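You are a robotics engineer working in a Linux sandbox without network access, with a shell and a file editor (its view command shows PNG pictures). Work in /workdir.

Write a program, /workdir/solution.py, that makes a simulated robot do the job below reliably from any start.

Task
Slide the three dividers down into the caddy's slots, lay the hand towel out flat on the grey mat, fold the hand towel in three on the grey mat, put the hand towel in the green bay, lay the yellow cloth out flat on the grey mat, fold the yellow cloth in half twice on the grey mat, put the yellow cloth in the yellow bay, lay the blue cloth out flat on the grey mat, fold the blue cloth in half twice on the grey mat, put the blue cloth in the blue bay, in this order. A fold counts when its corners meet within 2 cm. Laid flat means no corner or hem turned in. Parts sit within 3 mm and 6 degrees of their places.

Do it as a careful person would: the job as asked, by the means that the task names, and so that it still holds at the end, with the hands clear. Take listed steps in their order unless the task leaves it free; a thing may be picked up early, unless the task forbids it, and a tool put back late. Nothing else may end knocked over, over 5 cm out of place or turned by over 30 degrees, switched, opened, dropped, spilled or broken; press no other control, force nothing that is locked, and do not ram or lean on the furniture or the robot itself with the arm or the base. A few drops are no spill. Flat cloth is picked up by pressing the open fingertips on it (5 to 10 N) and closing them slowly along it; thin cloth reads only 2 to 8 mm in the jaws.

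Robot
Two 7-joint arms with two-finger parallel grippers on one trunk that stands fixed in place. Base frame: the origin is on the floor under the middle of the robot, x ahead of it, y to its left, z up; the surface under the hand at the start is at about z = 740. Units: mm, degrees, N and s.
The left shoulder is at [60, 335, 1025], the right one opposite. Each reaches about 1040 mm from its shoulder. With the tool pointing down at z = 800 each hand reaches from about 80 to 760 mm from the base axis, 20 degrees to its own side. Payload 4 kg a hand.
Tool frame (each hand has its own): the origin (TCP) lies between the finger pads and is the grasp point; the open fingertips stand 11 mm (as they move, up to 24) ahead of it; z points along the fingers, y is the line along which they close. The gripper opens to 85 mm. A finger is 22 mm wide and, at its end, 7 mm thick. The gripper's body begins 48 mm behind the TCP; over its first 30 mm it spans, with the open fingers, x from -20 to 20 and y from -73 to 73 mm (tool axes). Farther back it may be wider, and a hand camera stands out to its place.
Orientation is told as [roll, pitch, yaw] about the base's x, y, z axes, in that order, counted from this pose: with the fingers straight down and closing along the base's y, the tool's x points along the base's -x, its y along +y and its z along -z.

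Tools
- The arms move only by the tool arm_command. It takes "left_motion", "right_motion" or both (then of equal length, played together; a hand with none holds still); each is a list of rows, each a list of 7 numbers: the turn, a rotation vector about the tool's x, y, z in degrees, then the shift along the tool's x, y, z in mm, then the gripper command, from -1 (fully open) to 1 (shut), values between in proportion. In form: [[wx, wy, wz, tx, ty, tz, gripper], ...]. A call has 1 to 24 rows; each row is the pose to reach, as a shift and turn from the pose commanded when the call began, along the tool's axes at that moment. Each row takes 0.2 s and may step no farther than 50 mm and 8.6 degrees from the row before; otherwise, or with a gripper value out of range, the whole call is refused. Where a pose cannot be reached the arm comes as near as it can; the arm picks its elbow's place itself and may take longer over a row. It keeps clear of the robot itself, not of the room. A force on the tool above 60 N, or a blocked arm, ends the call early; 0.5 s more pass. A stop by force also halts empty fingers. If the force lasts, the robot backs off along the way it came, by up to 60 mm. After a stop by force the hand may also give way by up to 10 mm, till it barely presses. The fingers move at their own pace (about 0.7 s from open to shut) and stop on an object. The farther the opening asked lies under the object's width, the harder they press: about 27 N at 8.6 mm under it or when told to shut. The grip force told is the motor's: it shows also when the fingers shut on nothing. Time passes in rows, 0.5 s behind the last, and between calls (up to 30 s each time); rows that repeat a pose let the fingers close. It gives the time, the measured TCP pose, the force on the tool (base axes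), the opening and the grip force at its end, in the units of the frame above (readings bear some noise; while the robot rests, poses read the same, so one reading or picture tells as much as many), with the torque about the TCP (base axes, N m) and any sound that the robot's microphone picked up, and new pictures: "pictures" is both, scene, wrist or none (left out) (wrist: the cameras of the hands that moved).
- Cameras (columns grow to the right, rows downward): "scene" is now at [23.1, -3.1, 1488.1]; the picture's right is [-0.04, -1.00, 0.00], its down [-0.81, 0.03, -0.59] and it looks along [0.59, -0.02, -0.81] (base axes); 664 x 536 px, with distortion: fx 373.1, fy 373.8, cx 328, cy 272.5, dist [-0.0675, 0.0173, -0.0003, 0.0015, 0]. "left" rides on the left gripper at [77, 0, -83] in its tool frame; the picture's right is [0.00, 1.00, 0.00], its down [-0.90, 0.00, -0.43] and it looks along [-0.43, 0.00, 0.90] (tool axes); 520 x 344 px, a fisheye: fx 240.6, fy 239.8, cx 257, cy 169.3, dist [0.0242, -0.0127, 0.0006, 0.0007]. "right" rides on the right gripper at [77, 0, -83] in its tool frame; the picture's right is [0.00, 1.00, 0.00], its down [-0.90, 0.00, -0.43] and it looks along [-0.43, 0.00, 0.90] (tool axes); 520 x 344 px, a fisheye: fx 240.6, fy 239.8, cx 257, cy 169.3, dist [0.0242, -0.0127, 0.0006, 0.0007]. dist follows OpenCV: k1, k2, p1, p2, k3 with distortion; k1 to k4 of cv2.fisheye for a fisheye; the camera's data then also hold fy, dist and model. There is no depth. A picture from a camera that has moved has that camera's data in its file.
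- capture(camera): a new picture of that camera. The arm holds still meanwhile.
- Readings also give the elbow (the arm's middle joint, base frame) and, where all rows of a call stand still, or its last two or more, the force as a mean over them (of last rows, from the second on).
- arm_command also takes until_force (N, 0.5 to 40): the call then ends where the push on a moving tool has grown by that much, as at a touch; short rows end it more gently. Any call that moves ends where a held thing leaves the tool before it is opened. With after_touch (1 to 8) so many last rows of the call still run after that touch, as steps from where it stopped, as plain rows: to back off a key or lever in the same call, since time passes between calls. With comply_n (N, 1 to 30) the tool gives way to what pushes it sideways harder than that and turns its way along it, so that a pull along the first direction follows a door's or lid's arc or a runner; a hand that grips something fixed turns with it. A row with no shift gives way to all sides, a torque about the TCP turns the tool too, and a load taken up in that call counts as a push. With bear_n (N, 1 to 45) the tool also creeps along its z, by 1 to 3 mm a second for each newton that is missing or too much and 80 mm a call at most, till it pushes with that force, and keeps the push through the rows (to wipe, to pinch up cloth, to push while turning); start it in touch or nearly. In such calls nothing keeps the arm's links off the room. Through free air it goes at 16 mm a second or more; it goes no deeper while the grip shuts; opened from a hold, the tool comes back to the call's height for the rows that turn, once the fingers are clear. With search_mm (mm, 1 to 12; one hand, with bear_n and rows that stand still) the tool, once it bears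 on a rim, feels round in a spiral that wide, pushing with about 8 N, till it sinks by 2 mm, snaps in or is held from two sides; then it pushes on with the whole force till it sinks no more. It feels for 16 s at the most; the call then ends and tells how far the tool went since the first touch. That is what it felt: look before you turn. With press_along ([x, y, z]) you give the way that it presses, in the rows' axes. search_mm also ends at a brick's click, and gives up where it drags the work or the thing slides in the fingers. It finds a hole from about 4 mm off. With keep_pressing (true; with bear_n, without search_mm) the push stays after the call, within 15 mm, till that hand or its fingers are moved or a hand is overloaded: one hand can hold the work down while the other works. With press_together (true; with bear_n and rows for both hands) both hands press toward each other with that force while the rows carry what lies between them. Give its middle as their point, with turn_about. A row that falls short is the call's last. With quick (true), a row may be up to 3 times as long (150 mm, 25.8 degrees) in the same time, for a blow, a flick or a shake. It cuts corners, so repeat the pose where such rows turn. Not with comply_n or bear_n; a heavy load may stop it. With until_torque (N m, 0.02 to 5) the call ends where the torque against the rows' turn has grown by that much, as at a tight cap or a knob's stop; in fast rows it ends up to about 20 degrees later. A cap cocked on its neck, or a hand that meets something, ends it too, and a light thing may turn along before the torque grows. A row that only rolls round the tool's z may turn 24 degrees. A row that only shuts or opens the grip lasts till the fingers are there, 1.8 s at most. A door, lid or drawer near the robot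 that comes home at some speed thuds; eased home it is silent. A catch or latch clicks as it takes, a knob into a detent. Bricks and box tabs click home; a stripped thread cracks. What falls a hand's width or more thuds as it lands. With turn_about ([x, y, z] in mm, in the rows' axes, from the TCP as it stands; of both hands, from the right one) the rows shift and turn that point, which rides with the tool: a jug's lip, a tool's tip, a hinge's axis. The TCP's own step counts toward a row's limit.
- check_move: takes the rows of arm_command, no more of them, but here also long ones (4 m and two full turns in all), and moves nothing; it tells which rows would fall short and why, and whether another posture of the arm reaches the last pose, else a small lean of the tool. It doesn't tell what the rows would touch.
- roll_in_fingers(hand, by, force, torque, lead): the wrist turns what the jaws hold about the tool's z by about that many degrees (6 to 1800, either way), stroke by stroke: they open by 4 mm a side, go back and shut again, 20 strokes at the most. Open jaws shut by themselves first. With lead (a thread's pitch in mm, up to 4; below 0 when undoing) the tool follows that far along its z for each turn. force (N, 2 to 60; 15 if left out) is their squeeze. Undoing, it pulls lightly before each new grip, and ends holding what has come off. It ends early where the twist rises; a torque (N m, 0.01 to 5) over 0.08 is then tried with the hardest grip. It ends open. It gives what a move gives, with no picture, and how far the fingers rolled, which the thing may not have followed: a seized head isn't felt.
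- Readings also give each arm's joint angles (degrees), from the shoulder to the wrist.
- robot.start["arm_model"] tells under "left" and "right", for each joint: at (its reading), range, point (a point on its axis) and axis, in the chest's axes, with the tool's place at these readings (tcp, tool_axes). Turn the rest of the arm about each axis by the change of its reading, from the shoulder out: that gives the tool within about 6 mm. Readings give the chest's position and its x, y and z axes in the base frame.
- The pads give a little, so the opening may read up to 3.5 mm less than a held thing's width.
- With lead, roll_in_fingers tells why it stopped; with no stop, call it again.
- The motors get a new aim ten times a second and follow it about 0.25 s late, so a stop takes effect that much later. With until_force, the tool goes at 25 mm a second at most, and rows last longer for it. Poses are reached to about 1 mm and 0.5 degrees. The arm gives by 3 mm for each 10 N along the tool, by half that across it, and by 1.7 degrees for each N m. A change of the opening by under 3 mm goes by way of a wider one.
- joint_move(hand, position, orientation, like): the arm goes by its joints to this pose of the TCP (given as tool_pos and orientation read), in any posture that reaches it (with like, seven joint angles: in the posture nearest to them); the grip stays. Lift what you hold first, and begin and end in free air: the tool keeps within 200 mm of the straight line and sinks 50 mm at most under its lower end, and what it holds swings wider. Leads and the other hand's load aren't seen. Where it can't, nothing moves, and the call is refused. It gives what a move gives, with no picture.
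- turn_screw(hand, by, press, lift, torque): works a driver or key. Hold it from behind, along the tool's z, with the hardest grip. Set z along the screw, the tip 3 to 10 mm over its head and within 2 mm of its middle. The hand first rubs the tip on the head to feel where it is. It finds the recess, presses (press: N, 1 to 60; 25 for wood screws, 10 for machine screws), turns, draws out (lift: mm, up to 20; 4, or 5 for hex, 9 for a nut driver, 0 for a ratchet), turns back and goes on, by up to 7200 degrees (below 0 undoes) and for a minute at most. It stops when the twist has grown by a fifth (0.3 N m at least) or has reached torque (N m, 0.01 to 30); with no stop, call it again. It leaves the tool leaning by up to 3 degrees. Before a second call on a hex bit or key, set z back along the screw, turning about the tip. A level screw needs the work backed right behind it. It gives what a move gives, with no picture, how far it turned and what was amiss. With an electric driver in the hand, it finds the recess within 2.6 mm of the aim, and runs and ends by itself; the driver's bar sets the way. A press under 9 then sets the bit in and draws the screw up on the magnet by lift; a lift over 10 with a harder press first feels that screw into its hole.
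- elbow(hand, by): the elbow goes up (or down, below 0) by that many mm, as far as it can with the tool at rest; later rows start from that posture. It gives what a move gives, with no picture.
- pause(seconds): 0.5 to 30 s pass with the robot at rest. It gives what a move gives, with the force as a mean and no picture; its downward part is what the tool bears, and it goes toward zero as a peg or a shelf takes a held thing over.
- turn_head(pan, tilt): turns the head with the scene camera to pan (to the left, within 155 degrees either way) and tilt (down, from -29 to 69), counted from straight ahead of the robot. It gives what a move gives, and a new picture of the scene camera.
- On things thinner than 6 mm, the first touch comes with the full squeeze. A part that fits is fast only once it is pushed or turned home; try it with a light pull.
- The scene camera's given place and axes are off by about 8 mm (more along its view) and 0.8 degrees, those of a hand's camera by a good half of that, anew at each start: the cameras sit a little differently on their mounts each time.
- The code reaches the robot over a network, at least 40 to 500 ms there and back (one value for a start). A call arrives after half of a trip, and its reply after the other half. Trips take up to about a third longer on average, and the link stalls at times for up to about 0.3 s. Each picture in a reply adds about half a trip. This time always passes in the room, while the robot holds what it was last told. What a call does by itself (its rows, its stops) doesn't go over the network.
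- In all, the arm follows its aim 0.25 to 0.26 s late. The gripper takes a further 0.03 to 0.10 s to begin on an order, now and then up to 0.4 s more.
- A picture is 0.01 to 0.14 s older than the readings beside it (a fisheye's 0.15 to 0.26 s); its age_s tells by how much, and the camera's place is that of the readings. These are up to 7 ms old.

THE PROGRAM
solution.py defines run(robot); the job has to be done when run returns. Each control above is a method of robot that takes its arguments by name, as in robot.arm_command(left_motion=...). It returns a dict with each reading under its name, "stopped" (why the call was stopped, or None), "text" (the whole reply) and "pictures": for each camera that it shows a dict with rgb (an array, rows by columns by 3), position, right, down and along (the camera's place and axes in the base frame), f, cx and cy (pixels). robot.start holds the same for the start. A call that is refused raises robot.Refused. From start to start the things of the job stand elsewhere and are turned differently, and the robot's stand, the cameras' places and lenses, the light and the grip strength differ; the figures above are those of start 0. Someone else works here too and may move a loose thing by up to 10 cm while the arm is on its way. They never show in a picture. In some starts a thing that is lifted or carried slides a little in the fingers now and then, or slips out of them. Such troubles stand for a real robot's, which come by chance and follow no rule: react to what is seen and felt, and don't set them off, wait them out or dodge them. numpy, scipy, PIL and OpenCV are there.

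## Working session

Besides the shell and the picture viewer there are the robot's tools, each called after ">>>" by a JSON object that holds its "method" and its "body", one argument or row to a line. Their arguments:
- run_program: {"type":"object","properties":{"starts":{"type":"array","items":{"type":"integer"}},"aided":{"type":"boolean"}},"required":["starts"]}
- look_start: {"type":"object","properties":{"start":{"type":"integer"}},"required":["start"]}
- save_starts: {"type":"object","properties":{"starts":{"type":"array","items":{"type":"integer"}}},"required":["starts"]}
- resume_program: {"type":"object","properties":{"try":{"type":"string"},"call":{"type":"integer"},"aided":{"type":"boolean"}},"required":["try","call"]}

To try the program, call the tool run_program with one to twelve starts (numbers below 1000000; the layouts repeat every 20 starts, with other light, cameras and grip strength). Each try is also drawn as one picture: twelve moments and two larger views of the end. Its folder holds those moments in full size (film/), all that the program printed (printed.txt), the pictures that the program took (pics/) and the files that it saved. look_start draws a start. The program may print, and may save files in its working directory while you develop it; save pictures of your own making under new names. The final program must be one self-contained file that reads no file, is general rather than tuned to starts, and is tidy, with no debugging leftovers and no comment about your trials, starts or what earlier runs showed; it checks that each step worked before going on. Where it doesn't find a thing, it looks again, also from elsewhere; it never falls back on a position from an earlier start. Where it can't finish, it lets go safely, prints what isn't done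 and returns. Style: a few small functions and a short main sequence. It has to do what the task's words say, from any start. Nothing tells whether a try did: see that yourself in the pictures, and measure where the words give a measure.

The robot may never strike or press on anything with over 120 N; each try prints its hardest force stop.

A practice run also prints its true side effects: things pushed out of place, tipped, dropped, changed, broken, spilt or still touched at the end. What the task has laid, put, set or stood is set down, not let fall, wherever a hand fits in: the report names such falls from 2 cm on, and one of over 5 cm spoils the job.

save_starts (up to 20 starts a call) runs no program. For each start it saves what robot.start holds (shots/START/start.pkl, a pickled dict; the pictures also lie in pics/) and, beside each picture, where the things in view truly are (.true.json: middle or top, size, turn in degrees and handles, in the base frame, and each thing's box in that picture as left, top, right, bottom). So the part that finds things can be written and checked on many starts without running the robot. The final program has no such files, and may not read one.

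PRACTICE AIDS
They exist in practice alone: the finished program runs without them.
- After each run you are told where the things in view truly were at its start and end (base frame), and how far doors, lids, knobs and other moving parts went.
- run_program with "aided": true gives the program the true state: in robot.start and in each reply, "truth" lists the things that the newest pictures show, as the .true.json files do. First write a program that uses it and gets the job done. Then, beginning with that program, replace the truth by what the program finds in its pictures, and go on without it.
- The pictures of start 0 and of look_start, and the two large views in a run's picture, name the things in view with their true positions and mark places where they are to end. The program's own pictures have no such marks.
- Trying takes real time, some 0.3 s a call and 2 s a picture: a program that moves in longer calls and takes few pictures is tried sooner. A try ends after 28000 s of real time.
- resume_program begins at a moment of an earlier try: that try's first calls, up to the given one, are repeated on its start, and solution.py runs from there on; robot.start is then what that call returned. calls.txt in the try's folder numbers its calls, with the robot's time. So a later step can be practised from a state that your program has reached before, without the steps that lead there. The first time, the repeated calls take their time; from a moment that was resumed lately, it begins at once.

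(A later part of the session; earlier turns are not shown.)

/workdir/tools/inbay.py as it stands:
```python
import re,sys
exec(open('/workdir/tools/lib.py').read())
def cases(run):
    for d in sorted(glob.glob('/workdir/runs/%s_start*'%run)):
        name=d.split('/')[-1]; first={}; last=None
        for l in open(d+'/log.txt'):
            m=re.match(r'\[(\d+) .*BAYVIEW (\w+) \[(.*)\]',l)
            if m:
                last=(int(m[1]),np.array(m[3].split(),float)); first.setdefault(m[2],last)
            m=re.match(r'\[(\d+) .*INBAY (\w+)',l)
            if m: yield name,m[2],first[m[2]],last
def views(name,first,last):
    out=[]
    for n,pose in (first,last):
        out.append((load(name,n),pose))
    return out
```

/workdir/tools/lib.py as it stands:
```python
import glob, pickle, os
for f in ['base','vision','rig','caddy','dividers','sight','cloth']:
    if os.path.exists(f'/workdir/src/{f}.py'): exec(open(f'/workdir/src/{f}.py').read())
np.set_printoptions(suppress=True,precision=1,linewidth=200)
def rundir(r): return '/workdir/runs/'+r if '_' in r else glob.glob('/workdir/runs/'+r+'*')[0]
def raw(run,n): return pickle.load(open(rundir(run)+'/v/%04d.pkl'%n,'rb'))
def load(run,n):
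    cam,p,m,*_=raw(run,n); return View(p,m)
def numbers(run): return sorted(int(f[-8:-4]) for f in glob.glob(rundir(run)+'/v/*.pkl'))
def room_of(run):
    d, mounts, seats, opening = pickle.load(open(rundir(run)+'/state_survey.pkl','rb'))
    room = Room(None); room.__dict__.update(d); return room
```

```bash
cd /workdir; cat src/caddy.py src/dev.py build.sh exp/e9.py
```

```text
# ---------------------------------------------------------------- the caddy

# In the caddy's own frame: each bay's middle and half sizes, and the middles of the slots.
BAYS = {"green": ((89.0, 0.0), (74.0, 177.0)), "yellow": ((-76.0, -90.0), (87.0, 87.0)),
        "blue": ((-76.0, 90.0), (87.0, 87.0))}
SLOTS = ((13.0, -91.0), (-77.6, 0.0), (13.0, 91.0))
CADDY_HALF = np.array([167.0, 181.0])
POST = np.array([13.0, 0.0])
FLOOR, RIM = 4.0, 34.0              # heights over the mat
# Views for calibration: the camera's place (outward from the shoulder, aside, up) and the wrist's turn.
SURVEY_VIEWS = ((-150, 0, 210, 45), (-50, -140, 170, 100), (0, 0, 230, 150), (90, 0, 190, 200), (-50, 140, 170, 270))
TABLE = grid((100, -800), (1100, 800), 5.0)


def rough_caddy(view, z):
    """The caddy's pose from the pattern of its bays, and the share of that pattern that is seen."""
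    top = view.sample(view.rgb, at_height(TABLE, z))
    return peak(TABLE, *matches(np.dstack([tint(top, colour) > 0.17 for colour in BAYS]), TABLE,
                                lambda p: np.dstack([(np.abs(p - mid) < half).all(-1) for mid, half in BAYS.values()]),
                                (250, 250), range(-180, 180, 4)))


def bay_edges(view, pose, z, span):
    """The bays' edges in a picture: points in the caddy's frame, their outward normals, the pixels where they show."""
    found = []
    eye, steps, light = local(pose, view.origin), np.linspace(-span, span, 41), view.rgb.max(2)
    for colour, (mid, half) in BAYS.items():
        strength = tint(view.rgb, colour)
        for axis, sign in ((0, 1), (0, -1), (1, 1), (1, -1)):
            normal = np.eye(2)[axis] * sign
            along = np.arange(14 - half[1 - axis], half[1 - axis] - 13, 8.0)
            points = mid + normal * half[axis] + np.outer(along, np.eye(2)[1 - axis])
            if CADDY_HALF[axis] - 8 < points[0] @ normal < eye @ normal:
                continue
            points, facing = points[length(points - POST) > 25], (points[0] - eye) @ normal > 25
            lines = at_height(placed(pose, points[:, None] + steps[:, None] * normal), z)
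            for point, line, row, lit in zip(points, view.project(lines), view.sample(strength, lines, np.nan),
                                             view.sample(light, lines)):
                dim, coloured = lit.min() < 0.55 * lit[0], row[:5].mean() > 0.17
                row = row * lit if dim else row
                level = row[:5].mean()
                if coloured and np.isfinite(row).all() and row[-3:].min() < level / 3 < row[0] / 2 and (facing or not dim):
                    k = np.argmax(row < level / 2)
                    share = (row[k - 1] - level / 2) / (row[k - 1] - row[k])
                    found.append((point, normal, line[k - 1] + share * (line[k] - line[k - 1])))
    return [np.array(column) for column in zip(*found)]


def fit_caddy(pictures, pose, z, mount, calibrate=False, spans=(22, 8, 4), doubt=6.0):
    """The caddy's pose from one camera's pictures, with that camera's mount; the pose is None if they don't fit."""
    def unpack(x):
        return x[:3], x[4:] if calibrate else mount

    def misfit(x):
        pose, mount = unpack(x)
        errors = [mount / ([0.02] * 3 + [12.0] * 3), [x[3] + 0.4], (pose - start) * [1, 1, 3] / doubt]
        for picture, (points, normals, pixels) in edges:
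            view = View(picture, mount)
            seen = view.on_level(pixels, z)
            gaps = ((local(pose, seen) - points) * normals).sum(1)
            errors.append(gaps * view.focal[0] / length(seen - view.origin) - x[3])
        return np.concatenate(errors)

    start, x = pose, np.concatenate([pose, [0.0], mount if calibrate else []])
    for span in spans:
        edges = [(p, bay_edges(View(p, unpack(x)[1]), x[:3], z, span)) for p in pictures]
        edges = [(picture, found) for picture, found in edges if found]
        fit = least_squares(misfit, x, loss="soft_l1", f_scale=0.4, x_scale="jac", max_nfev=25)
        x = fit.x
    near = np.abs(fit.fun[10:]) < 0.8
    sound = edges and near.mean() > 0.5 and np.abs(np.vstack([found[1] for _, found in edges]))[near].sum(0).min() >= 6
    return unpack(x) if sound else (None, mount)


def bare_mat(view, z, caddy):
    """Which points of TABLE show nothing but the mat, which is the plain grey surface round the caddy."""
    top = cv2.GaussianBlur(view.sample(view.rgb, at_height(TABLE, z)).astype(np.float32), (0, 0), 0.7)
    hue, beyond = hues(top), (np.abs(local(caddy, TABLE)) - CADDY_HALF).max(-1)
    plain = (ndimage.gaussian_gradient_magnitude(np.log(top[..., 1] + 4), 0.7) < 0.035) & (beyond > 0)
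    near = plain & (beyond > 30) & (beyond < 250) & (length(hue) < 0.25) & (top.max(-1) > 70)
    return largest(plain & (length(hue - np.median(hue[near], axis=0)) < 0.08))


def largest(mask):
    labels, count = ndimage.label(mask)
    return labels == np.bincount(labels[mask]).argmax() if count else mask


class Room:
    """What is known of the workplace."""

    def __init__(self, rig):
        self.rig = rig
        self.mat = 740.0
        self.caddy = None
        self.sure = False           # whether a hand's camera has confirmed the caddy's pose
        self.free = None            # where on TABLE the mat shows
        self.blocked = np.zeros(TABLE.shape[:2], bool)      # where the cloth in hand has no room
        self.gaps = None            # how far each point of TABLE is from a blocked one
        self.filled = []            # the slots that have their dividers
        self.let_go = np.zeros(2)   # where cloth was last let go
        self.empty = {}             # for each bay: a view of it before it was filled, and the caddy's pose then
        self.setbacks = 0           # how many moves in a row have gone wrong
        self.chance = np.random.default_rng(0)      # varies the choice of holds, so that a bad one is not tried for ever

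    def park(self, *hands):
        """Lifts the hands clear, and only then opens them and takes them out of the head camera's way."""
        rig = self.rig
        for hand in hands:
            for _ in range(3):
                now = rig.pose(hand)
                if length(now[:3] - PARK[hand][:3]) < 10 and not rig.twisted(hand) and length(rig.drift(hand)) < 45:
                    break
                clear = shifted(now, dz=max(self.mat + 150 - now[2], 0))
                if now[2] < self.mat + 140 and rig.move({hand: clear}):
                    continue
                if rig.opening[hand] < OPEN:
                    rig.grip([hand], OPEN, rows=1)
                rig.swing(hand, PARK[hand])

    def reach(self, poses, opening=None):
        """Takes the hands through free air to these poses; a hand that has none gets out of the other's way."""
        rig, goals = self.rig, {**PARK, **poses}
        if "right" not in poses and goals["left"][1] > 60:
            goals["right"] = STANDBY
        for attempt in range(4):
            self.park(*[hand for hand in HANDS if rig.twisted(hand) and not rig.holds(hand)])
            low = [hand for hand in HANDS if rig.pose(hand)[2] < self.mat + 90]
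            if low:
                rig.move({hand: shifted(rig.pose(hand), dz=self.mat + 110 - rig.pose(hand)[2]) for hand in low})
            paths, depth = rig.route(goals)
            if depth > 8 and attempt == 0:
                self.park(*[hand for hand in HANDS if not rig.holds(hand)])
            elif depth > 12:
                raise Trouble("the arms are in each other's way")
            elif rig.move(paths, 245, opening, rest=1):
                if "left the tool" not in rig.last["stopped"]:
                    break
            elif attempt or not any(map(rig.twisted, poses)):
                return rig.settle(*HANDS)
        raise Trouble("a hand was stopped on its way")

    def find_caddy(self):
        """Finds the caddy with the head's camera, turning the head if need be."""
        if not any(self.track_caddy(view, 0.45, 14) for view in self.rig.head_views()):
            raise Trouble("the caddy is not to be seen")

    def track_caddy(self, view, least=0.6, leeway=20):
        """Whether a view of the head's camera shows this share of the caddy; notes it if that has moved."""
        pose, share = rough_caddy(view, self.mat + FLOOR)
        marks = box((0, 0), 0, *CADDY_HALF)
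        if share > least and (self.caddy is None or length(placed(pose, marks) - placed(self.caddy, marks)).max() > leeway):
            self.caddy, self.sure = pose, False
        return share > least

    def in_caddy(self, points, margin=0):
        return (np.abs(local(self.caddy, points)) < CADDY_HALF + margin).all(-1)

    def in_bay(self, colour, points, margin=0):
        middle, half = BAYS[colour]
        return (np.abs(local(self.caddy, points) - middle) < np.add(half, margin)).all(-1)

    def sight_caddy(self, hand):
        """Corrects the caddy's pose by a picture from a hand's camera, if that fits it, and gives that view."""
        picture = self.rig.picture(hand)
        pose, mount = fit_caddy([picture], self.caddy, self.mat + FLOOR, self.rig.mounts[hand])
        self.sure = pose is not None
        if self.sure:
            self.caddy = pose
        return View(picture, mount)

    def walls(self):
        """Points all along the caddy's walls and the dividers that are home."""
        rim = box((0, 0), 0, *2 * CADDY_HALF)
        ends = [*zip(rim, np.roll(rim, 1, 0)), *[(POST, 2 * np.array(slot) - POST) for slot in self.filled]]
        return placed(self.caddy, np.vstack([np.linspace(*pair, 40) for pair in ends]))

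    def map_mat(self, view, hidden=False):
        """Notes where the mat is free, its faint printed lines included. What lies under a cloth is as it was."""
        bare = bare_mat(view, self.mat, self.caddy)
        self.free = bare | ~ndimage.binary_opening(~bare, np.ones((3, 3)), border_value=1)
        blocked = np.where(hidden, self.blocked, ~self.free) | self.in_caddy(TABLE, 3)
        self.blocked = ndimage.binary_opening(blocked, np.ones((5, 5)), border_value=1)
        self.gaps = 5 * ndimage.distance_transform_edt(~self.blocked)

    def intrusions(self, cover):
        """How deep each of these balls lies in the mat or in what stands on it."""
        over = cover[:, 2] - self.mat
        return cover[:, 3] - np.minimum(over, np.hypot(lookup(self.gaps, TABLE, cover[:, :2]), (over - RIM - 4).clip(0)))

    def on_mat(self, points, margin=0):
        """Which points lie within the outline of the free mat and the caddy, or a margin beyond it."""
        known = self.free | self.in_caddy(TABLE)
        hull = cv2.fillConvexPoly(np.zeros(known.shape, np.float32), cv2.convexHull(cv2.findNonZero(np.uint8(known))), 1)
        return lookup(np.float32(5 * ndimage.distance_transform_edt(hull == 0) <= margin), TABLE, points) > 0.5

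    def free_spot(self, half, wish):
        """The middle, nearest to wish, of an upright box of free mat; where there is none, of the freest box."""
        size = 2 * np.round(np.asarray(half) / 5).astype(int) + 1
        taken = ndimage.uniform_filter(np.float32(self.blocked), size, mode="constant", cval=1) * size.prod()
        cost = 20 * np.maximum(taken - 2, 0) + length(TABLE - wish) + 10 * (TABLE[..., 0] - wish[0] - 150).clip(0)
        return TABLE[np.unravel_index(cost.argmin(), cost.shape)]

    def feel_floor(self, hand):
        """Learns the mat's height by touching the floor of the green bay."""
        spot = placed(self.caddy, BAYS["green"][0])
        above = np.array([*spot, self.mat + 70, 0, 0, bearing(spot - SHOULDER[hand][:2]) + SIDE[hand] * 70])
        self.rig.travel({hand: above}, self.mat + 130, opening=0)
        if not self.rig.move({hand: shifted(above, dz=-80)}, speed=20, until_force=3):
            raise Trouble("the caddy's floor was not felt")
        self.mat = self.rig.pose(hand)[2] + 0.3 * self.rig.force(hand)[2] - TIP - FLOOR
        self.rig.move({hand: above}, opening=OPEN)

    def calibrate(self, hand):
        """Learns how a hand's camera sits on its mount from several views of the caddy."""
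        rig, pictures = self.rig, []
        away = bearing(self.caddy[:2] - SHOULDER[hand][:2])
        for out, aside, height, turn in SURVEY_VIEWS:
            eye = at_height(placed([*self.caddy[:2], away], (out, aside * SIDE[hand])), self.mat + height)
            rig.move({hand: rig.viewpoint(hand, eye, away + SIDE[hand] * turn)}, opening=OPEN, rest=1)
            pictures.append(rig.picture(hand))
        pose, rig.mounts[hand] = fit_caddy(pictures, self.caddy, self.mat + FLOOR, rig.mounts[hand], True, (30, 12, 6, 4))
        self.sure = pose is not None
        if self.sure:
            self.caddy = pose
        return self.sure

    def survey(self):
        """Finds the caddy and the mat's height, and calibrates the hands' cameras on the caddy."""
        self.park(*HANDS)
        self.find_caddy()
        self.map_mat(self.rig.look("scene"))
        self.feel_floor("right")
        for hand in ("right", "left"):
            for _ in range(3):
                done = self.calibrate(hand)
                self.park(hand)
                if done:
                    break
                self.find_caddy()
            else:
                raise Trouble(f"the {hand} camera could not be calibrated")
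        self.calibrate_head()

    def calibrate_head(self):
        rig = self.rig
        rig.mounts["scene"] = fit_caddy([rig.picture("scene")], self.caddy, self.mat + FLOOR, np.zeros(6), True, (30, 12, 6), 0.05)[1]


# ---- development only
import pickle, time, sys, os, builtins, traceback
np.set_printoptions(suppress=True, precision=1, linewidth=220)
_log = open("log.txt", "w"); _t0 = time.time(); _n = [0]; _clock = [0.0]
_fails = [0]; MAX_FAILS = [1000]
def print(*a, **k):
    if a and a[0] == "Trying again:":
        _fails[0] += 1
        if _fails[0] > MAX_FAILS[0]:
            builtins.print("GIVING UP", *a, file=_log, flush=True); raise SystemError("dev: too many troubles")
    builtins.print("[%d %.0fs r%.0f]" % (_n[0], _clock[0], time.time() - _t0), *a, file=_log, flush=True)
class Spy:
    def __init__(self, robot):
        self._r = robot; self.start = robot.start; self.Refused = robot.Refused; self.truth = robot.start.get("truth"); self.calls = open("spy.txt", "w")
    def __getattr__(self, name):
        f = getattr(self._r, name)
        def call(**k):
            _n[0] += 1
            r = f(**k)
            _clock[0] = r.get("clock", _clock[0])
            if r.get("truth"): self.truth = r["truth"]
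            if name == "capture":
                return r
            if name != "check_move":
                builtins.print(_n[0], name, {a: (len(b) if "motion" in a else b) for a, b in k.items()}, r.get("clock"), *[(r[h + "_tool_pos"], r[h + "_orientation"], r[h + "_contact_force"], r[h + "_width"], r[h + "_grasp_force"], r[h + "_joint angles"]) for h in HANDS if h + "_motion" in k or k.get("hand") == h], r["stopped"], file=self.calls, flush=True)
                odd = [l for l in r["text"].split("\n") if not l.startswith(("left", "right", "clock", "chest", "head", "stopped in row", "stops so far", "hardest press"))]
                if odd: print("TEXT", odd)
                if r["stopped"] and "as much as was asked" not in r["stopped"]: print("STOP", r["stopped"])
            return r
        return call
os.makedirs("v", exist_ok=True)
_pic = Rig.picture
def _picture(self, camera):
    p = _pic(self, camera)
    pickle.dump((camera, p, self.mounts[camera], {k: v for k, v in self.last.items() if k not in ("pictures", "text", "arm_model")}, dict(self.opening)), open("v/%04d.pkl" % _n[0], "wb"))
    return p
Rig.picture = _picture
def save_state(room, tag):
    d = {k: v for k, v in room.__dict__.items() if k != "rig"}
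    pickle.dump((d, room.rig.mounts, room.rig.seats, dict(room.rig.opening)), open("state_%s.pkl" % tag, "wb"))
    print("STATE", tag)
def load_state(robot, path):
    d, mounts, seats, opening = pickle.load(open(path, "rb"))
    rig = Rig.__new__(Rig); rig.robot = robot; rig.last = robot.start; rig.mounts, rig.seats, rig.opening = mounts, seats, opening
    rig.arms = {hand: Arm(robot.start['arm_model'][hand], robot.start['chest position']) for hand in HANDS}
    room = Room(rig); room.__dict__.update(d)
    if "left_tool_pos" not in rig.last:
        rig.last = robot.pause(seconds=0.5)
    return room
START = int(os.getcwd().split("start")[-1].split("_")[0]) if "start" in os.getcwd() else 0
os.makedirs("o", exist_ok=True)
def draw(outline, tag, marks=()):
    v, pts = outline.view, grid(outline.middle - 220, outline.middle + 219, 1.0)
    im = np.ascontiguousarray(v.sample(v.rgb, at_height(pts, 744))[::-1, ::-1, ::-1])
    px = lambda p: tuple(int(x) for x in (pts[-1, -1] - p)[::-1])
    for c in outline.corners():
        if c.score > 0.05:
            cv2.putText(im, "%d" % (100 * c.score), px(c.tip + 24 * unit(c.tip - outline.middle) + (-6, 12)), 0, 0.7, (0, 0, 0), 2)
    for m in marks:
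        cv2.circle(im, px(np.asarray(m)[:2]), 10, (255, 0, 255), 1)
    cv2.putText(im, "%d:%d" % (START, _n[0]), (5, 25), 0, 0.9, (255, 255, 255), 2)
    cv2.putText(im, tag, (5, 430), 0, 0.85, (0, 0, 255), 2)
    cv2.imwrite("o/%04d.png" % _n[0], im)
LAST = [None]; TAG = [""]
_trace = trace
def trace(room, view, *a):
    o = _trace(room, view, *a)
    if o: o.view = view; LAST[0] = o
    return o
_view_bay = view_bay; BAY_VIEW = [None]
def view_bay(room, colour):
    BAY_VIEW[0] = _view_bay(room, colour); print("BAYVIEW", colour, room.caddy); return BAY_VIEW[0]
_trace_in_bay = trace_in_bay
def trace_in_bay(room, colour):
    o = _trace_in_bay(room, colour)
    if o:
        o.view = BAY_VIEW[0]; LAST[0] = o
        print("INBAY", colour, o.sides(), "misfit %.1f seams %.3f" % (o.misfit(), o.seams()), "at", local(room.caddy, o.middle) - BAYS[colour][0], room.in_bay(colour, o.rim, 4).all())
    else: print("INBAY", colour, None)
    return o
_pinch = pinch
def pinch(room, aims, jaw, *more, **k):
    if LAST[0]: draw(LAST[0], TAG[0], aims.values())
    try:
        _pinch(room, aims, jaw, *more, **k)
    finally:
        print("PINCH", TAG[0], {h: (a[[0, 1, 3, 5]].round().tolist(), room.rig.width(h)) for h, a in aims.items()})
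_clash = Rig.clash
def _c(self, goals):
    d = _clash(self, goals)
    if d > -5: print("CLASH", round(d), {h: (np.round(self.pose(h)).tolist(), np.round(g[-1]).tolist()) for h, g in goals.items()})
    return d
Rig.clash = _c
_route = Rig.route
def _r(self, goals):
    paths, d = _route(self, goals)
    if d > 3: print("ROUTE", round(d), [np.round(self.pose(h)).tolist() for h in HANDS], {h: np.round(g).tolist() for h, g in goals.items()})
    return paths, d
Rig.route = _r
def logged(name):
    f = globals()[name]
    def g(*a, **k):
        r = f(*a, **k); print(name, r); return r
    globals()[name] = g
for _name in ("plate_in_plane", "look_at_bar", "seated"): logged(_name)
whole = globals().get("run")
def run(robot):
    try:
        dev(Spy(robot))
    except Exception:
        print("dev stop" if "dev: too" in traceback.format_exc() else traceback.format_exc()[-700:]); builtins.print(traceback.format_exc()[-80:])
#!/bin/bash
# usage: build.sh experiment.py   (dev build)  |  build.sh (final build)
cd /workdir/src
parts=""; for f in base vision rig caddy dividers sight cloth main; do [ -f $f.py ] && parts="$parts $f.py"; done
if [ -n "$1" ]; then cat $parts dev.py ../exp/$1 > ../solution.py; else cat $parts > ../solution.py; fi
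python3 -m py_compile ../solution.py && wc -l ../solution.py
CAP = [2900]
class TimeUp(Exception): pass
_view_cloth = view_cloth
def view_cloth(room, colour, rim=None, lowest=320):
    if _clock[0] > CAP[0] + 150 or _clock[0] > CAP[0] and not TAG[0].startswith(("F", "S")): raise TimeUp
    o = _view_cloth(room, colour, rim, lowest)
    print("SEEN", colour, "after", TAG[0], o.sides(), "misfit", round(o.misfit(), 1), "share", round(o.area / SIZES[colour].prod(), 3), "at", o.middle.round(),
          "seams %.3f" % o.seams(), "lacks", [round(o.lack(c)) for c in o.figure(90)])
    TAG[0] = "-"
    return o
_is_stowed = is_stowed
def is_stowed(room, colour, slack):
    ok = _is_stowed(room, colour, slack); print("STOWED" if ok else "NOT-STOWED", colour); TAG[0] = "-"
    return ok
def tagged(name, tag):
    f = globals()[name]
    def g(room, colour, outline, *a, **k):
        if TAG[0] == "-" or tag == "fetch":
            TAG[0] = tag(colour, outline) if callable(tag) else tag
            if tag == "R s": draw(outline, "R")
        return f(room, colour, outline, *a, **k)
    globals()[name] = g
tagged("fold_in_half", "F1"); tagged("fold_again", "F2"); tagged("fold_in_three", "F3"); tagged("fetch", "fetch"); tagged("stow", "SR"); tagged("smooth_corner", "R s")
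tagged("spread", lambda c, o: "sp A" if o.area / SIZES[c].prod() > 0.86 and o.misfit() < 30 else "spread")
_survey = Room.survey
def survey(self):
    _survey(self); save_state(self, "survey")
Room.survey = survey
_fit_divider = fit_divider
def fit_divider(room, slot):
    _fit_divider(room, slot)
    if len(room.filled) == 3: print("DIVIDERS DONE")
def dev(robot):
    try: whole(robot)
    except TimeUp: print("time up")
```

```bash
cd /workdir; cat exp/e8.py; ls runs/020_start513 runs/020_start513/v | head -30; cat tools/dry.py | head -80; cat /tmp/g1.py
```

```text
import glob
RNG = np.random.default_rng(START + 19); CAP = [1480]; PRACTICE = {}; PENDING = [None]; STYLE = ["A"]; REPAIR = [None]
class TimeUp(Exception): pass
def label(im, tag):
    im = np.ascontiguousarray(im[..., ::-1])
    cv2.putText(im, "%d:%d" % (START, _n[0]), (5, 22), 0, 0.8, (255, 255, 255), 2); cv2.putText(im, tag, (3, 432), 0, 0.72, (0, 0, 255), 2)
    cv2.imwrite("o/%04d.png" % _n[0], im)
def flat(view, middle, z, half, size=440):
    pts = grid(middle - half, middle + half, 2 * half / (size - 1))
    return view.sample(view.rgb, at_height(pts, z))[::-1, ::-1]
def bandit(names, file):
    lines = [l.split() for f in glob.glob(os.getcwd().split("_start")[0] + "_start*/" + file) for l in open(f)]
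    def sample(name):
        results = [int(l[1]) for l in lines if len(l) == 2 and l[0] == name]
        return RNG.beta(1 + 0.5 * sum(results), 1 + 0.5 * (len(results) - sum(results)))
    return max(names, key=sample)

# ---- finishing lays:  inset (None: one finger on the mat), aside, back lean, back step
STYLES = {"A": (None, 19, 0, 0), "W": (None, 40, 0, 0), "U9": (9, 17, 15, 8), "U16": (16, 17, 15, 8), "V9": (9, 17, 0, 0), "X9": (9, 17, 30, 14)}
UJAW = 44
def edge_holds(room, colour, outline):
    figure = outline.figure(90); inset, aside = STYLES[STYLE[0]][:2]; USED[0] = STYLE[0]
    for a, b in zip(figure, np.roll(figure, -1, 0)):
        blunt = max(outline.lack(a), outline.lack(b))
        held = length((a + b) / 2 - room.let_go) < 90
        worth = 30 * np.exp(-np.clip(blunt, 3, 12) / 6 - np.abs(length(b - a) - SIZES[colour]).min() / 12 - 1.3 * held)
        out = bearing(b - a) - 90
        yield worth, [at_edge(p, out) if inset is None else Pinch(p - (inset + UJAW) * heading(out), out, UJAW, 0.5)
                      for p in (a + aside * unit(b - a), b - aside * unit(b - a))]
USED = [None]
def laying_out(room, colour, aims, first):
    (long, short), (line, span) = SIZES[colour], line_of(aims)
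    inset, aside, back_lean, back = STYLES[USED[0] or "A"]
    full = span + 2 * (ASIDE if aside < 30 else aside - 4)
    depth = short if full > 285 else long if abs(full - short) < 16 else length(SIZES[colour]) - 20
    ahead = sum(map(leans_to, aims.values())) @ heading(line - 90) > 0.5
    reverse = long == short and ahead == (inset is None)
    goal, way, run = (90, 0, 225) if full > 285 else (180, -90, 275) if reverse else (0, -90, 345)
    if inset is not None and long != short and not ahead:
        goal, way, run = (90, 180, 225) if full > 285 else (180, -90, 345)
    breadth = max(full, short)
    middle = site(room, way, depth, breadth)
    hem = HEM if inset is None else inset + UJAW
    end = middle + (depth / 2 - hem) * heading(way)
    keys = slope(end, way, goal - line, depth - hem, run, 45 if inset is None else 15)
    if inset is not None:
        keys[-1:] = [(*end, 24, goal - line, -back_lean * 0.7), (*end - back * heading(way), 7, goal - line, -back_lean), (*end - back * heading(way), 6, goal - line, 0.5)]
    laying_out.way = way; laying_out.span = span; laying_out.full = full
    laying_out.flipped = np.sign(sum(placed([0, 0, goal - line], leans_to(a)) for a in aims.values()) @ heading(way)) < 0
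    return course(aims, [first, *keys], way), box(middle, way, depth, breadth)
def unpinch(room, steps, speed):
    rig, way, back = room.rig, heading(laying_out.way), STYLES[USED[0]][3]
    carry(room, steps[:-3], speed)
    carry(room, steps[-3:], 70)
    rig.move({hand: shifted(rig.pose(hand), dz=-8) for hand in HANDS}, 25, until_force=4)
    rig.grip(HANDS, 0, rows=2, bear_n=6)
    rig.grip(HANDS, UJAW + 6, 12, lambda hand, gap: shifted(rig.pose(hand), *way * gap * (0.5 + back / (UJAW + 6))), bear_n=6)
    room.let_go = centre(steps[-1])
    rig.move({hand: shifted(rig.pose(hand), dz=95) for hand in HANDS}, 120)
def spread_by_two(room, colour, aims):
    (line, span), hang = line_of(aims), length(SIZES[colour]) - HEM
    middle, spot, turn = centre(aims), room.free_spot((120, 150), WORK + (0, 90)), np.clip(line, 45, 135) - line
    keys = [(*middle + (spot - middle) * far, high * hang, turned * turn, 0)
            for far, high, turned in ((0.05, 0.25, 0.55), (0.15, 0.55, 1), (0.5, 1, 1), (1, 1, 1))]
    carry(room, course(abreast(aims, max(span - 12, 125)), keys, 0), 220)
    carry(room, course(abreast(aims, hang), keys[-1:], 0), 25, until_force=2)
    span = line_of({hand: fingertips(room.rig.pose(hand)) for hand in HANDS})[1] - 7
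    steps, rim = laying_out(room, colour, abreast(aims, span), keys[-1])
    (lay if STYLES[USED[0] or "A"][0] is None else unpinch)(room, steps, 190)
    PENDING[0] = (USED[0] or "a", laying_out.way, round(laying_out.full), bool(laying_out.flipped))
    return rim
_spread = spread
def spread(room, colour, outline):
    thin = colour != "green"
    STYLE[0], USED[0] = bandit(list(STYLES), "thin.txt") if thin else bandit(["A", "U9", "U16"], "towel.txt"), None
    near = outline.area / SIZES[colour].prod() > 0.86 and outline.misfit() < 30
    TAG[0] = "sp " + STYLE[0] if near else "spread"
    print("BEFORE", colour, [round(outline.lack(c)) for c in outline.figure(90)])
    return _spread(room, colour, outline)

# ---- corner repairs
def smooth_corner(room, colour, outline):
    rig, corner = room.rig, max(outline.figure(90), key=outline.lack)
    way, lack, kind = unit(corner - outline.middle), outline.lack(corner), bandit(["part1", "part3", "knead", "edge"], "repair.txt")
    TAG[0] = "R " + kind
    def slide(gap, start, rows):
        rig.grip(aims, gap, rows, lambda hand, g: shifted(rig.pose(hand), *way * (g - start) / 2), bear_n=6)
    inside = 2 * lack + 16
    if kind == "knead": pinches = [Pinch(corner - (lack + 11) * way, bearing(way), 48, -1)]
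    elif kind == "edge": pinches = [Pinch(corner - (lack + 11) * way, bearing(way), 22, -3)]
    else: pinches = [Pinch(corner - inside * way, bearing(way), 3, -1.0 if kind == "part1" else -2.7)]
    cost, aims = plan(room, pinches, lambda aims: [aims] * 5)
    if cost > 30:
        raise Trouble("the cloth lies awkwardly")
    press(room, aims, pinches[0].jaw, 6)
    if kind == "knead":
        slide(18, 48, 7); slide(78, 18, 14)
    elif kind == "edge":
        slide(min(22 + 2 * lack + 14, 72), 22, 11)
    else:
        slide(min(inside + 12, 75), 3, 12)
    REPAIR[0] = (kind, corner, lack, flat(outline.view, corner - 22 * way, room.mat + 2, 55, 220))
    return outline.rim

_view_cloth = view_cloth
def view_cloth(room, colour, rim=None, lowest=320):
    if _clock[0] > CAP[0] + 130 or _clock[0] > CAP[0] and not TAG[0].startswith(("F", "S")): raise TimeUp
    o = _view_cloth(room, colour, rim, lowest)
    share = o.area / SIZES[colour].prod()
    print("SEEN", colour, "after", TAG[0], o.sides(), "misfit", round(o.misfit(), 1), "share", round(share, 3), "at", o.middle.round(), "seams %.3f" % o.seams())
    pending, PENDING[0], repair, REPAIR[0] = PENDING[0], None, REPAIR[0], None
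    if pending and share > 0.75:
        name, way, full, flipped = pending
        rl, rr, fr, fl = o.figure(way)
        depth = SIZES[colour].min() if full > 285 else SIZES[colour].max()
        miss = [length(o.nearest(p) - p) for p in (r + (depth - 1) * unit(f - r) for r, f in ((rl, fl), (rr, fr)))]
        print("LAID", colour, *pending, "miss", np.round(miss), "tail", np.round([o.lack(p) for p in (rl, rr)]), round(share, 2))
        if name != "a":
            with open("thin.txt" if colour != "green" else "towel.txt", "a") as f:
                for m in miss: f.write("%s %d\n" % (name, m < 8))
    if repair:
        kind, corner, lack, before = repair
        now = min(o.figure(90), key=lambda c: length(c - corner))
        print("REPAIRED", colour, kind, "%.1f -> %.1f" % (lack, o.lack(now)), "moved %.1f" % length(now - corner))
        with open("repair.txt", "a") as f: f.write("%s %d\n" % (kind, o.lack(now) < 6.5 and length(now - corner) < 12))
        after = flat(o.view, corner - 22 * unit(corner - o.middle), room.mat + 2, 55, 220)
        im = np.ascontiguousarray(np.hstack([before, after])[..., ::-1])
        cv2.putText(im, "%d:%d %s %.0f>%.0f" % (START, _n[0], kind, lack, o.lack(now)), (3, 214), 0, 0.65, (0, 0, 255), 2)
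        cv2.imwrite("o/rep%04d.png" % _n[0], im)
    if TAG[0].startswith(("F2", "F3")): draw(o, TAG[0] + " %d %d" % (o.sides()[[1, 3]].mean(), o.sides()[[0, 2]].mean()))
    TAG[0] = "-"
    return o
def side_view(room, hand, point, yaw, height=110, size=220, half=85):
    rig = room.rig
    pose = rig.overlook(hand, at_height(point, room.mat), height, yaw, -15, 43)
    if strain(hand, pose) > 10 or room.intrusions(balls(hand, pose)[:9]).max() > 0:
        print("no side view", strain(hand, pose)); return np.zeros((size, size, 3), np.uint8)
    room.reach({hand: shifted(pose, dz=80)}, OPEN); rig.move({hand: pose}, 120, rest=1)
    view = rig.look(hand); u, v = view.project(at_height(point, room.mat + 8)).astype(int)
    return cv2.resize(cv2.getRectSubPix(view.rgb, (2 * half, 2 * half), (float(u), float(v))), (size, size), interpolation=cv2.INTER_CUBIC)[::-1, ::-1]

_next_step = next_step
def next_step(colour, outline, due, history):
    step, due = _next_step(colour, outline, due, history)
    if due == 1 and colour != "green" and (colour, "lay") not in PRACTICE and _clock[0] < CAP[0] - 330:
        PRACTICE[colour, "lay"] = 1; print("FLAT, practising")
        return spread, 0
    return step, due

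# ---- stowing
THIN = [(36, 5), (36, 6.5), (42, 7), (48, 7), (48, 8), (30, 6)]
def practice(room, colour, outline, target):
    def route(aims):
        back, turn = centre(aims) - 25 * heading(outward), wrap(way - outward)
        keys = [(*target + ahead * heading(way), height, turn, 28) for ahead, height in path]
        return course(aims, [(*back, 0.7 * hang, 0, 10), (*back, depth + 35, 0, 10), *keys], way)
    spine = way = turn_to_bay(room, colour)[0]; hem, thickness = SPINES[colour]
    rear_left, rear_right, front_right, front_left = outline.figure(spine)
    along, depth = unit(front_left - front_right), length(front_left + front_right - rear_left - rear_right) / 2
    outward, hang, first = bearing(along) - 90, depth - hem + 4, 11 - depth / 2
    path = [(first, depth + 35)] * 3 + [(first + k * (depth - hem), 18 + (hang - 14) * (1 - k ** 1.4)) for k in (0, 0.3, 0.55, 0.8, 1)]
    pinches = [at_edge(end, outward, hem, np.degrees(thickness / (hem + 8))) for end in (front_left - ASIDE * along, front_right + ASIDE * along)]
    cost, aims = plan(room, pinches, route, [HANDS[::-1] if spine else HANDS])
    if cost > 30:
        raise Trouble("the cloth lies awkwardly")
    pinch(room, aims, hem + 8, steepest=21)
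    if min(map(room.rig.width, HANDS)) < thickness / 2 + 0.5:
        raise Trouble("not all layers are in the fingers")
    steps = route(aims)
    carry(room, steps[:-5], 130)
    lay(room, steps[-5:], 25, 34, until_force=10)
def sides_of(room, colour, outline):
    if colour == "green":
        return side_view(room, "left", outline.middle + (125, 0), 180)
    return side_view(room, "left", outline.middle + (-25, 60), -90, half=70)
_stow = stow; TILES = []
def stow(room, colour, outline):
    half = 160 if colour == "green" else 95
    TILES[:] = [flat(outline.view, outline.middle, room.mat + 6, half, 220), sides_of(room, colour, outline)]
    if colour != "green": SPINES[colour] = THIN[RNG.integers(len(THIN))]
    if colour != "green" and PRACTICE.get(colour, 0) < 1 and _clock[0] < CAP[0]:
        PRACTICE[colour] = PRACTICE.get(colour, 0) + 1
        tag = TAG[0] = "S %g %g" % SPINES[colour]
        target = site(room, 90, 122, 150) + (0, 30)
        practice(room, colour, outline, target)
        outline = view_cloth(room, colour, box(target, 0, 125, 125))
        print("MOVED", colour, tag, "off", (outline.middle - target).round())
        after = [flat(outline.view, outline.middle, room.mat + 6, half, 220), sides_of(room, colour, outline)]
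        label(np.vstack([np.hstack(TILES), np.hstack(after)]), tag); TILES[:] = after
        if not has_shape(outline, stages(colour)[-1]._replace(over=25, misfit=25, step=None)):
            raise Trouble("the stack came apart")
        SPINES[colour] = THIN[RNG.integers(len(THIN))]
    TAG[0] = "SR %g %g" % SPINES[colour]
    return _stow(room, colour, outline)
_is_stowed = is_stowed
def is_stowed(room, colour):
    tag, ok = TAG[0], _is_stowed(room, colour)
    print("STOWED" if ok else "NOT-STOWED", colour, tag)
    bay, half = placed(room.caddy, BAYS[colour][0]), 190 if colour == "green" else 110
    top = flat(BAY_VIEW[0], bay, room.mat + 8, half, 220)
    side = side_view(room, "right", bay + (0, -125), 90, 140) if colour == "green" else side_view(room, "right", bay + (-50, 0), 0, 140, half=70)
    label(np.vstack([np.hstack(TILES), np.hstack([top, side])]), tag + (" ok" if ok else " NO"))
    if not ok and "fetch" not in PRACTICE and START % 2:
        PRACTICE["fetch"] = 1; TAG[0] = "-"
        return False
    return True
def tagged(name, tag):
    f = globals()[name]
    def g(*a, **k):
        if TAG[0] == "-" or tag == "fetch": TAG[0] = tag
        return f(*a, **k)
    globals()[name] = g
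tagged("fold_in_half", "F1"); tagged("fold_again", "F2"); tagged("fold_in_three", "F3"); tagged("fetch", "fetch")

def dev(robot):
    room = Room(Rig(robot)); room.survey(); save_state(room, "survey")
    try:
        for slot in SLOTS: fit_divider(room, slot)
    except Trouble as t:
        print("DIVIDERS FAILED", t)
    print("DIVIDERS DONE")
    order = [["yellow", "green", "blue"], ["blue", "yellow", "green"], ["green", "blue", "yellow"]][START % 3]
    try:
        for colour in order:
            TAG[0] = "-"
            try: put_away(room, colour)
            except Trouble as t: print("GAVE UP", colour, t)
    except TimeUp:
        print("time up")
    put_down(room, "blue"); let_go(room); room.rig.picture("scene")
runs/020_start513:
calls.txt
film.png
log.txt
o
printed.txt
solution.py
spy.txt
state_survey.pkl
v

runs/020_start513/v:
0003.pkl
0004.pkl
0009.pkl
0011.pkl
0013.pkl
0015.pkl
0017.pkl
0021.pkl
0023.pkl
0025.pkl
0027.pkl
0029.pkl
0032.pkl
0033.pkl
0035.pkl
0042.pkl
0045.pkl
0052.pkl
# kinematic dry run with predicted elbows and synthetic outlines: finds coding errors, awkward plans and arm clashes
import sys, os, pickle, glob, time, numpy as np
os.makedirs('/tmp/dry_start208', exist_ok=True); os.chdir('/tmp/dry_start208')
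exec(open('/workdir/solution.py').read().replace('def run(', 'def run_('))
def raw(run, n): return pickle.load(open('/workdir/runs/%s/v/%04d.pkl'%(run,n),'rb'))
ST = pickle.load(open(glob.glob('/workdir/shots/*/start.pkl')[0],'rb'))
class Fake:
    Refused = KeyError
    def __init__(s):
        s.st = dict(ST); s.start = s.st; s.st['text']='clock'; s.worst = -99; s.low = 99
        s.arms = {h: Arm(ST['arm_model'][h], ST['chest position']) for h in HANDS}
    def pose(s, h): return np.array([*s.st[h+'_tool_pos'],*s.st[h+'_orientation']])
    def ik(s, h, pose, angles, n=3):
        a = s.arms[h]
        for _ in range(n):
            frames=[np.eye(3)]
            for turn in Rotation.from_rotvec(a.axes*(angles-a.zero)[:,None],degrees=True).as_matrix(): frames.append(frames[-1]@turn)
            points=np.einsum("nij,nj->ni",frames,a.links).cumsum(0); axes=np.einsum("nij,nj->ni",frames[:-1],a.axes)
            rates=np.vstack([np.cross(axes,points[-1]-points[:-1]).T/300,axes.T])
            error=np.array([*(pose[:3]-points[-1])/300,*Rotation.from_matrix(tool_axes(pose)@(frames[-1]@a.tool).T).as_rotvec()])
            angles=angles+np.degrees(rates.T@np.linalg.solve(rates@rates.T+2e-3*np.eye(6),error)).clip(-12,12); angles=np.clip(angles,*a.stops)
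        s.st[h+'_joint angles']=list(angles); s.st[h+'_elbow']=list(points[3]); s.st[h+'_tool_pos']=list(pose[:3]); s.st[h+'_orientation']=list(wrap(pose[3:]))
        if abs(angles[6])>172 or 300*length(error[:3])>12: print('DRY limit', h, pose.round(), angles.round(), round(300*length(error[:3])))
    def out(s, dt): s.st = dict(s.st, clock=s.st['clock']+dt, stopped=None); return s.st
    def joint_move(s, hand, position, orientation, like):
        s.ik(hand, np.array([*position,*orientation]), np.array(like), 30); return s.out(4)
    def arm_command(s, **k):
        hs=[h for h in HANDS if h+'_motion' in k]; p0={h:s.pose(h) for h in hs}; n=len(k[hs[0]+'_motion']); assert n<=24
        if k.get('until_force')==2: n=min(n,2)
        for i in range(n):
            for h in hs:
                r=np.array(k[h+'_motion'][i]); A=tool_axes(p0[h])
                R=A@Rotation.from_rotvec(r[:3],degrees=True).as_matrix()@np.diag([-1,1,-1])
                s.ik(h,np.array([*(p0[h][:3]+A@r[3:6]),*Rotation.from_matrix(R).as_euler('xyz',degrees=True)]),np.array(s.st[h+'_joint angles']))
                s.st[h+'_width']=max(5.5,(1-r[6])*42.5)
            s.worst=max(s.worst,overlaps(*[balls(h,s.pose(h),np.array(s.st[h+'_elbow'])-limbs(h,s.pose(h))[1]) for h in HANDS]).max())
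        return s.out(0.2*n+0.8)
    def elbow(s,hand,by):
        pose=s.pose(hand); like=[-SIDE[hand]*bearing(pose[:2]-SHOULDER[hand][:2])-10,35,-12,85,5,60,185-wind(hand,pose)]
        now=np.array(s.st[hand+'_joint angles']); d=length(np.array(s.st[hand+'_elbow'])-limbs(hand,pose)[1]); s.ik(hand,pose,np.array(like),30)
        good=np.array(s.st[hand+'_joint angles']); s.ik(hand,pose,good+(now-good)*min(55/d,1),10); return s.out(2)
    def pause(s,**k): return s.out(1)
    def turn_head(s,**k): return s.out(1)
fake=Fake(); room=load_state(Spy(fake),'/workdir/runs/010_start208/state_survey.pkl'); rig=room.rig
scene=raw('010_start208',3) if raw('010_start208',3)[0]=='scene' else None
nums=sorted(int(f[-8:-4]) for f in glob.glob('/workdir/runs/010_start208/v/*.pkl'))
scene=next(raw('010_start208',n) for n in nums if raw('010_start208',n)[0]=='scene')
Rig.picture=lambda self,camera: scene[1]
room.map_mat(View(scene[1])); room.sure=True; room.sight_caddy=lambda hand: View(scene[1])
def shape(corners):
    corners=np.array(corners,float); pts=grid(corners.min(0)-30,corners.max(0)+30,1.0)
    m=cv2.fillPoly(np.zeros(pts.shape[:2],np.uint8),[np.int32((corners-pts[0,0])[:,::-1])],1)>0
    o=Outline(m,pts,np.full((*m.shape,3),100.)); o.view=View(scene[1]); LAST[0]=o; return o
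def trial(name, f, *a):
    fake.worst=-99; t=time.time(); c=fake.st['clock']
    try: r=f(*a); r=None if r is None else (np.min(r,0).round(),np.max(r,0).round())
    except Trouble as e: r='TROUBLE %s'%e; put_down(room,'blue')
    builtins.print(name,r,'overlap',round(fake.worst),'robot s',round(fake.st['clock']-c),'cpu',round(time.time()-t,1))
names=['tcp','g+','g-','cam','body','conn','b2','b3','b4','wr','f1','f2','f3','f4','f5','elb','sh','u1','u2','u3']
def _c2(self, goals):
    paths = dict(zip(goals, in_steps([self.unwound(hand, poses) for hand, poses in goals.items()], 240)))
    B=[self.sweep(hand, paths.get(hand, [self.pose(hand)])) for hand in HANDS]; o=overlaps(*B); k,i,j=np.unravel_index(o.argmax(),o.shape)
    if o.max()>0 and len(goals)==2:
        P=[paths[h][k] for h in HANDS]
        builtins.print('   clash',round(o.max()),'step',k,'of',len(o),names[i],names[j],P[0].round(),P[1].round(),'drift',[(b[k,15,:3]-limbs(h,p)[1]).round() for h,p,b in zip(HANDS,P,B)],'drift0',[round(length(b[0,15,:3]-limbs(h,paths[h][0])[1])) for h,b in zip(HANDS,B)])
    return _clash(self, goals)
Rig.clash=_c2
room.park(*HANDS)
exec(open(sys.argv[1]).read())
import sys
exec(open('/workdir/tools/inbay.py').read())
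tiles=[]; prev=None
for name,colour,first,last in [c for r in sys.argv[1:] for c in cases(r)]:
    if colour=='green': continue
    if prev and prev[0]==name and last[0]-prev[1]<14: continue
    room=room_of(name); (e,pe),(v,pv)=views(name,first,last); room.empty={colour:(e,pe)}; room.caddy=pv
    view_bay=lambda room,colour: v
    o=trace_in_bay(room,colour)
    if not o: continue
    prev=(name,last[0])
    c=placed(pv,BAYS[colour][0]); points=grid(c-100,c+100,0.7)
    im=v.sample(v.rgb,at_height(points,room.mat+12))
    for q in o.rim[::8]:
        i=np.int32(((q-points[0,0])/0.7).round())
        if (i>=0).all() and (i<im.shape[0]).all(): im[tuple(i)]=(255,0,0)
    t=np.ascontiguousarray(im[::-1,::-1]); cv2.putText(t,name[-3:]+':%d'%last[0],(3,15),0,0.5,(255,0,0),1)
    tiles.append(t)
print(len(tiles))
tiles+=[tiles[0]*0]*(-len(tiles)%5)
cv2.imwrite('/workdir/view/m.png',np.vstack([np.hstack(tiles[i:i+5]) for i in range(0,len(tiles),5)])[...,::-1])
```

```bash
cd /workdir; grep -h "STATE survey\|DIVIDERS DONE\|time up" runs/020_start51[3-6]/log.txt; tail -n1 runs/020_start513/log.txt; cat tools/inbay.py tools/spy.py; cat /tmp/d6.py /tmp/d10.py; python3 tools/seq.py 020 513 514 | cut -c1-1500
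```

```text
[32 108s r237] STATE survey
[94 287s r511] DIVIDERS DONE
[1016 2956s r5547] time up
[32 93s r245] STATE survey
[94 259s r514] DIVIDERS DONE
[1156 2955s r5596] time up
[32 102s r239] STATE survey
[94 274s r498] DIVIDERS DONE
[1119 2960s r5625] time up
[32 108s r241] STATE survey
[105 303s r523] DIVIDERS DONE
[1047 2932s r5502] time up
[1016 2956s r5547] time up
import re,sys
exec(open('/workdir/tools/lib.py').read())
def cases(run):
    for d in sorted(glob.glob('/workdir/runs/%s_start*'%run)):
        name=d.split('/')[-1]; first={}; last=None
        for l in open(d+'/log.txt'):
            m=re.match(r'\[(\d+) .*BAYVIEW (\w+) \[(.*)\]',l)
            if m:
                last=(int(m[1]),np.array(m[3].split(),float)); first.setdefault(m[2],last)
            m=re.match(r'\[(\d+) .*INBAY (\w+)',l)
            if m: yield name,m[2],first[m[2]],last
def views(name,first,last):
    out=[]
    for n,pose in (first,last):
        out.append((load(name,n),pose))
    return out
import re,glob,ast
def spy(d):
    out={}
    for l in open(d+'/spy.txt'):
        m=[ast.literal_eval(x) for x in re.findall(r'\(\[.*?\]\)',l)]
        k=re.search(r'\{.*?\}',l)[0]
        out[int(l.split()[0])]=(k,m,l.strip().split('])')[-1].strip())
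    return out
def ops(run):
    for d in sorted(glob.glob('/workdir/runs/%s_start*'%run)):
        S=spy(d); L=open(d+'/log.txt').read().split('\n'); col=''; before=''
        for i,l in enumerate(L):
            m=re.search(r'SEEN (\w+)',l)
            if m: col=m[1]; before=l
            m=re.match(r'\[(\d+) .*PINCH (.*?) (\{.*)',l)
            if m:
                nxt=next((x for x in L[i+1:] if 'SEEN' in x or 'INBAY' in x),'')
                yield d[-3:],int(m[1]),col,m[2],ast.literal_eval(m[3]),S,before,nxt
room.filled=list(SLOTS)
def seen(c):
    o=shape(c); hover(room,o.rim,30); return o
_p2=pinch
def pinch(room,aims,*a,**k):
    _p2(room,aims,*a,**k); builtins.print('     pinch',[(h[0],room.rig.pose(h)[[0,1,4,5]].round().tolist(),round(room.rig.last[h+'_joint angles'][6])) for h in aims])
_g=Rig.grip
_l2=lay
def lay(room,steps,*a,**k):
    c=carry
    def cc(room,steps,*a,**k):
        r=c(room,steps,*a,**k); builtins.print('     end  ',[(h[0],room.rig.pose(h).round().tolist(),round(room.rig.last[h+'_joint angles'][6])) for h in steps[0]]); return r
    globals()['carry']=cc
    try: _l2(room,steps,*a,**k)
    finally: globals()['carry']=c
exec(open("/tmp/d7.py").read().split("for y in")[0])
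for dx,turn in ((0,0),):
    room.caddy=np.array([442+dx,-165+dx,turn],float); room.map_mat(View(scene[1])); room.blocked[(TABLE[...,0]<575)&(TABLE[...,0]>255+dx)&(TABLE[...,1]>-60)&(TABLE[...,1]<500)]=False; room.blocked|=room.in_caddy(TABLE,3)
    builtins.print('caddy',room.caddy)
    trial('F1',fold_in_half,room,'blue',seen(box((405,235+dx),5,245,245)))
    trial('F2',fold_again,room,'blue',seen(box((405,190+dx),7,245,122)))
    for col in ('yellow','blue'): trial('stow '+col,stow,room,col,seen(box((405,175+dx),7,122,122)))
    if dx==0==turn:
        trial('F3',fold_in_three,room,'green',seen(box((405,290),2,246,346)))
        trial('stow towel',stow,room,'green',seen(box((405,205),2,250,110)))
        trial('smooth',smooth_corner,room,'blue',seen(box((405,235),5,245,245)))
room.filled=list(SLOTS)
c=box((405,240),3,245,245); blunt=[c[0]+(-14,0),*[c[0]+(0,-14)],*c[1:][::-1]]
blunt=np.array([c[0]+(0,-14),c[0]+(-14,0),c[1],c[2],c[3]])
seq=[np.array([(400,100),(520,200),(430,330),(330,220)]),blunt,c,box((405,190),7,245,122),box((405,175),7,122,122)]
def _view_cloth(room,colour,rim=None,lowest=320):
    o=shape(seq.pop(0)); hover(room,o.rim,30); return o
def _trace_in_bay(room,colour):
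    view_bay(room,colour); return shape(box(placed(room.caddy,BAYS[colour][0]),0,121,121))
put_away(room,'blue'); put_away(room,'blue'); let_go(room)
513 DIV@287 
   green@305 40:57:84:88<A>41:99/4<F3>35[122 258 111 251/6].43:56:40:44:58:56:91<A>84:92<A>83:92<A>84:92<A>84:92<A>83:92<A>98/6<F3>35[112 251 123 254/9].!cloth_is_not_i 23.35:46:47:100/5<F3>34[110 255 112 262/6]<SR>STOWED@1691 
   yellow@1705 24.45:80:80:96/18<A>97/7<s>97/7<s>96/7<s>97/7<A>99/4<F1>51[122 250 124 242/9].!cloth_is_not_i 48.!cloth_is_not_i 48.!cloth_is_not_i 47.!cloth_is_not_i 30.28:46:67:100/5<F1>51[123 244 122 248/5]<F2>27[128 127 123 129/9]<SR>NOTSTOWED@2521<fetch>39:41:76:80:99/13<s>99/8<s>99/8<F1>50[121 247 122 244/7]<F2>25[120 123 122 126/5]<SR>NOTSTOWED@2947
514 DIV@259 
   green@275 41:56:96/6<A>97/9<A>97/7<s>97/7<s>97/7<A>92<A>83:96/5<A>30.44.50:70:101/6<F3>34[104 256 117 252/7]<SR>STOWED@813 
   yellow@827 24.38:55:!cloth_is_not_i 51:84:90<A>83:98/6<F1>50[122 244 120 244/5]<F2>24[123 117 116 126/11].!cloth_is_not_i 20.29.38:74:94/17<A>97/6<F1>50[121 244 122 246/8].!cloth_is_not_i 49.74:86:95/17<A>99/10<s>99/11<s>99/5<F1>50[122 245 124 242/4]<F2>25[122 123 120 124/4]<SR>NOTSTOWED@1759<fetch>22.42:43:40.43.36:80:71:98/8<s>98/6<F1>50[122 245 122 245/6]<F2>26[128 124 118 130/14].26.47.!cloth_is_not_i 45.33.52:!cloth_is_not_i 51:50.35.40:!cloth_is_not_i 39:36:40.62:63:80:73:64:85:94/11<A>82:!cloth_is_not_i
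```

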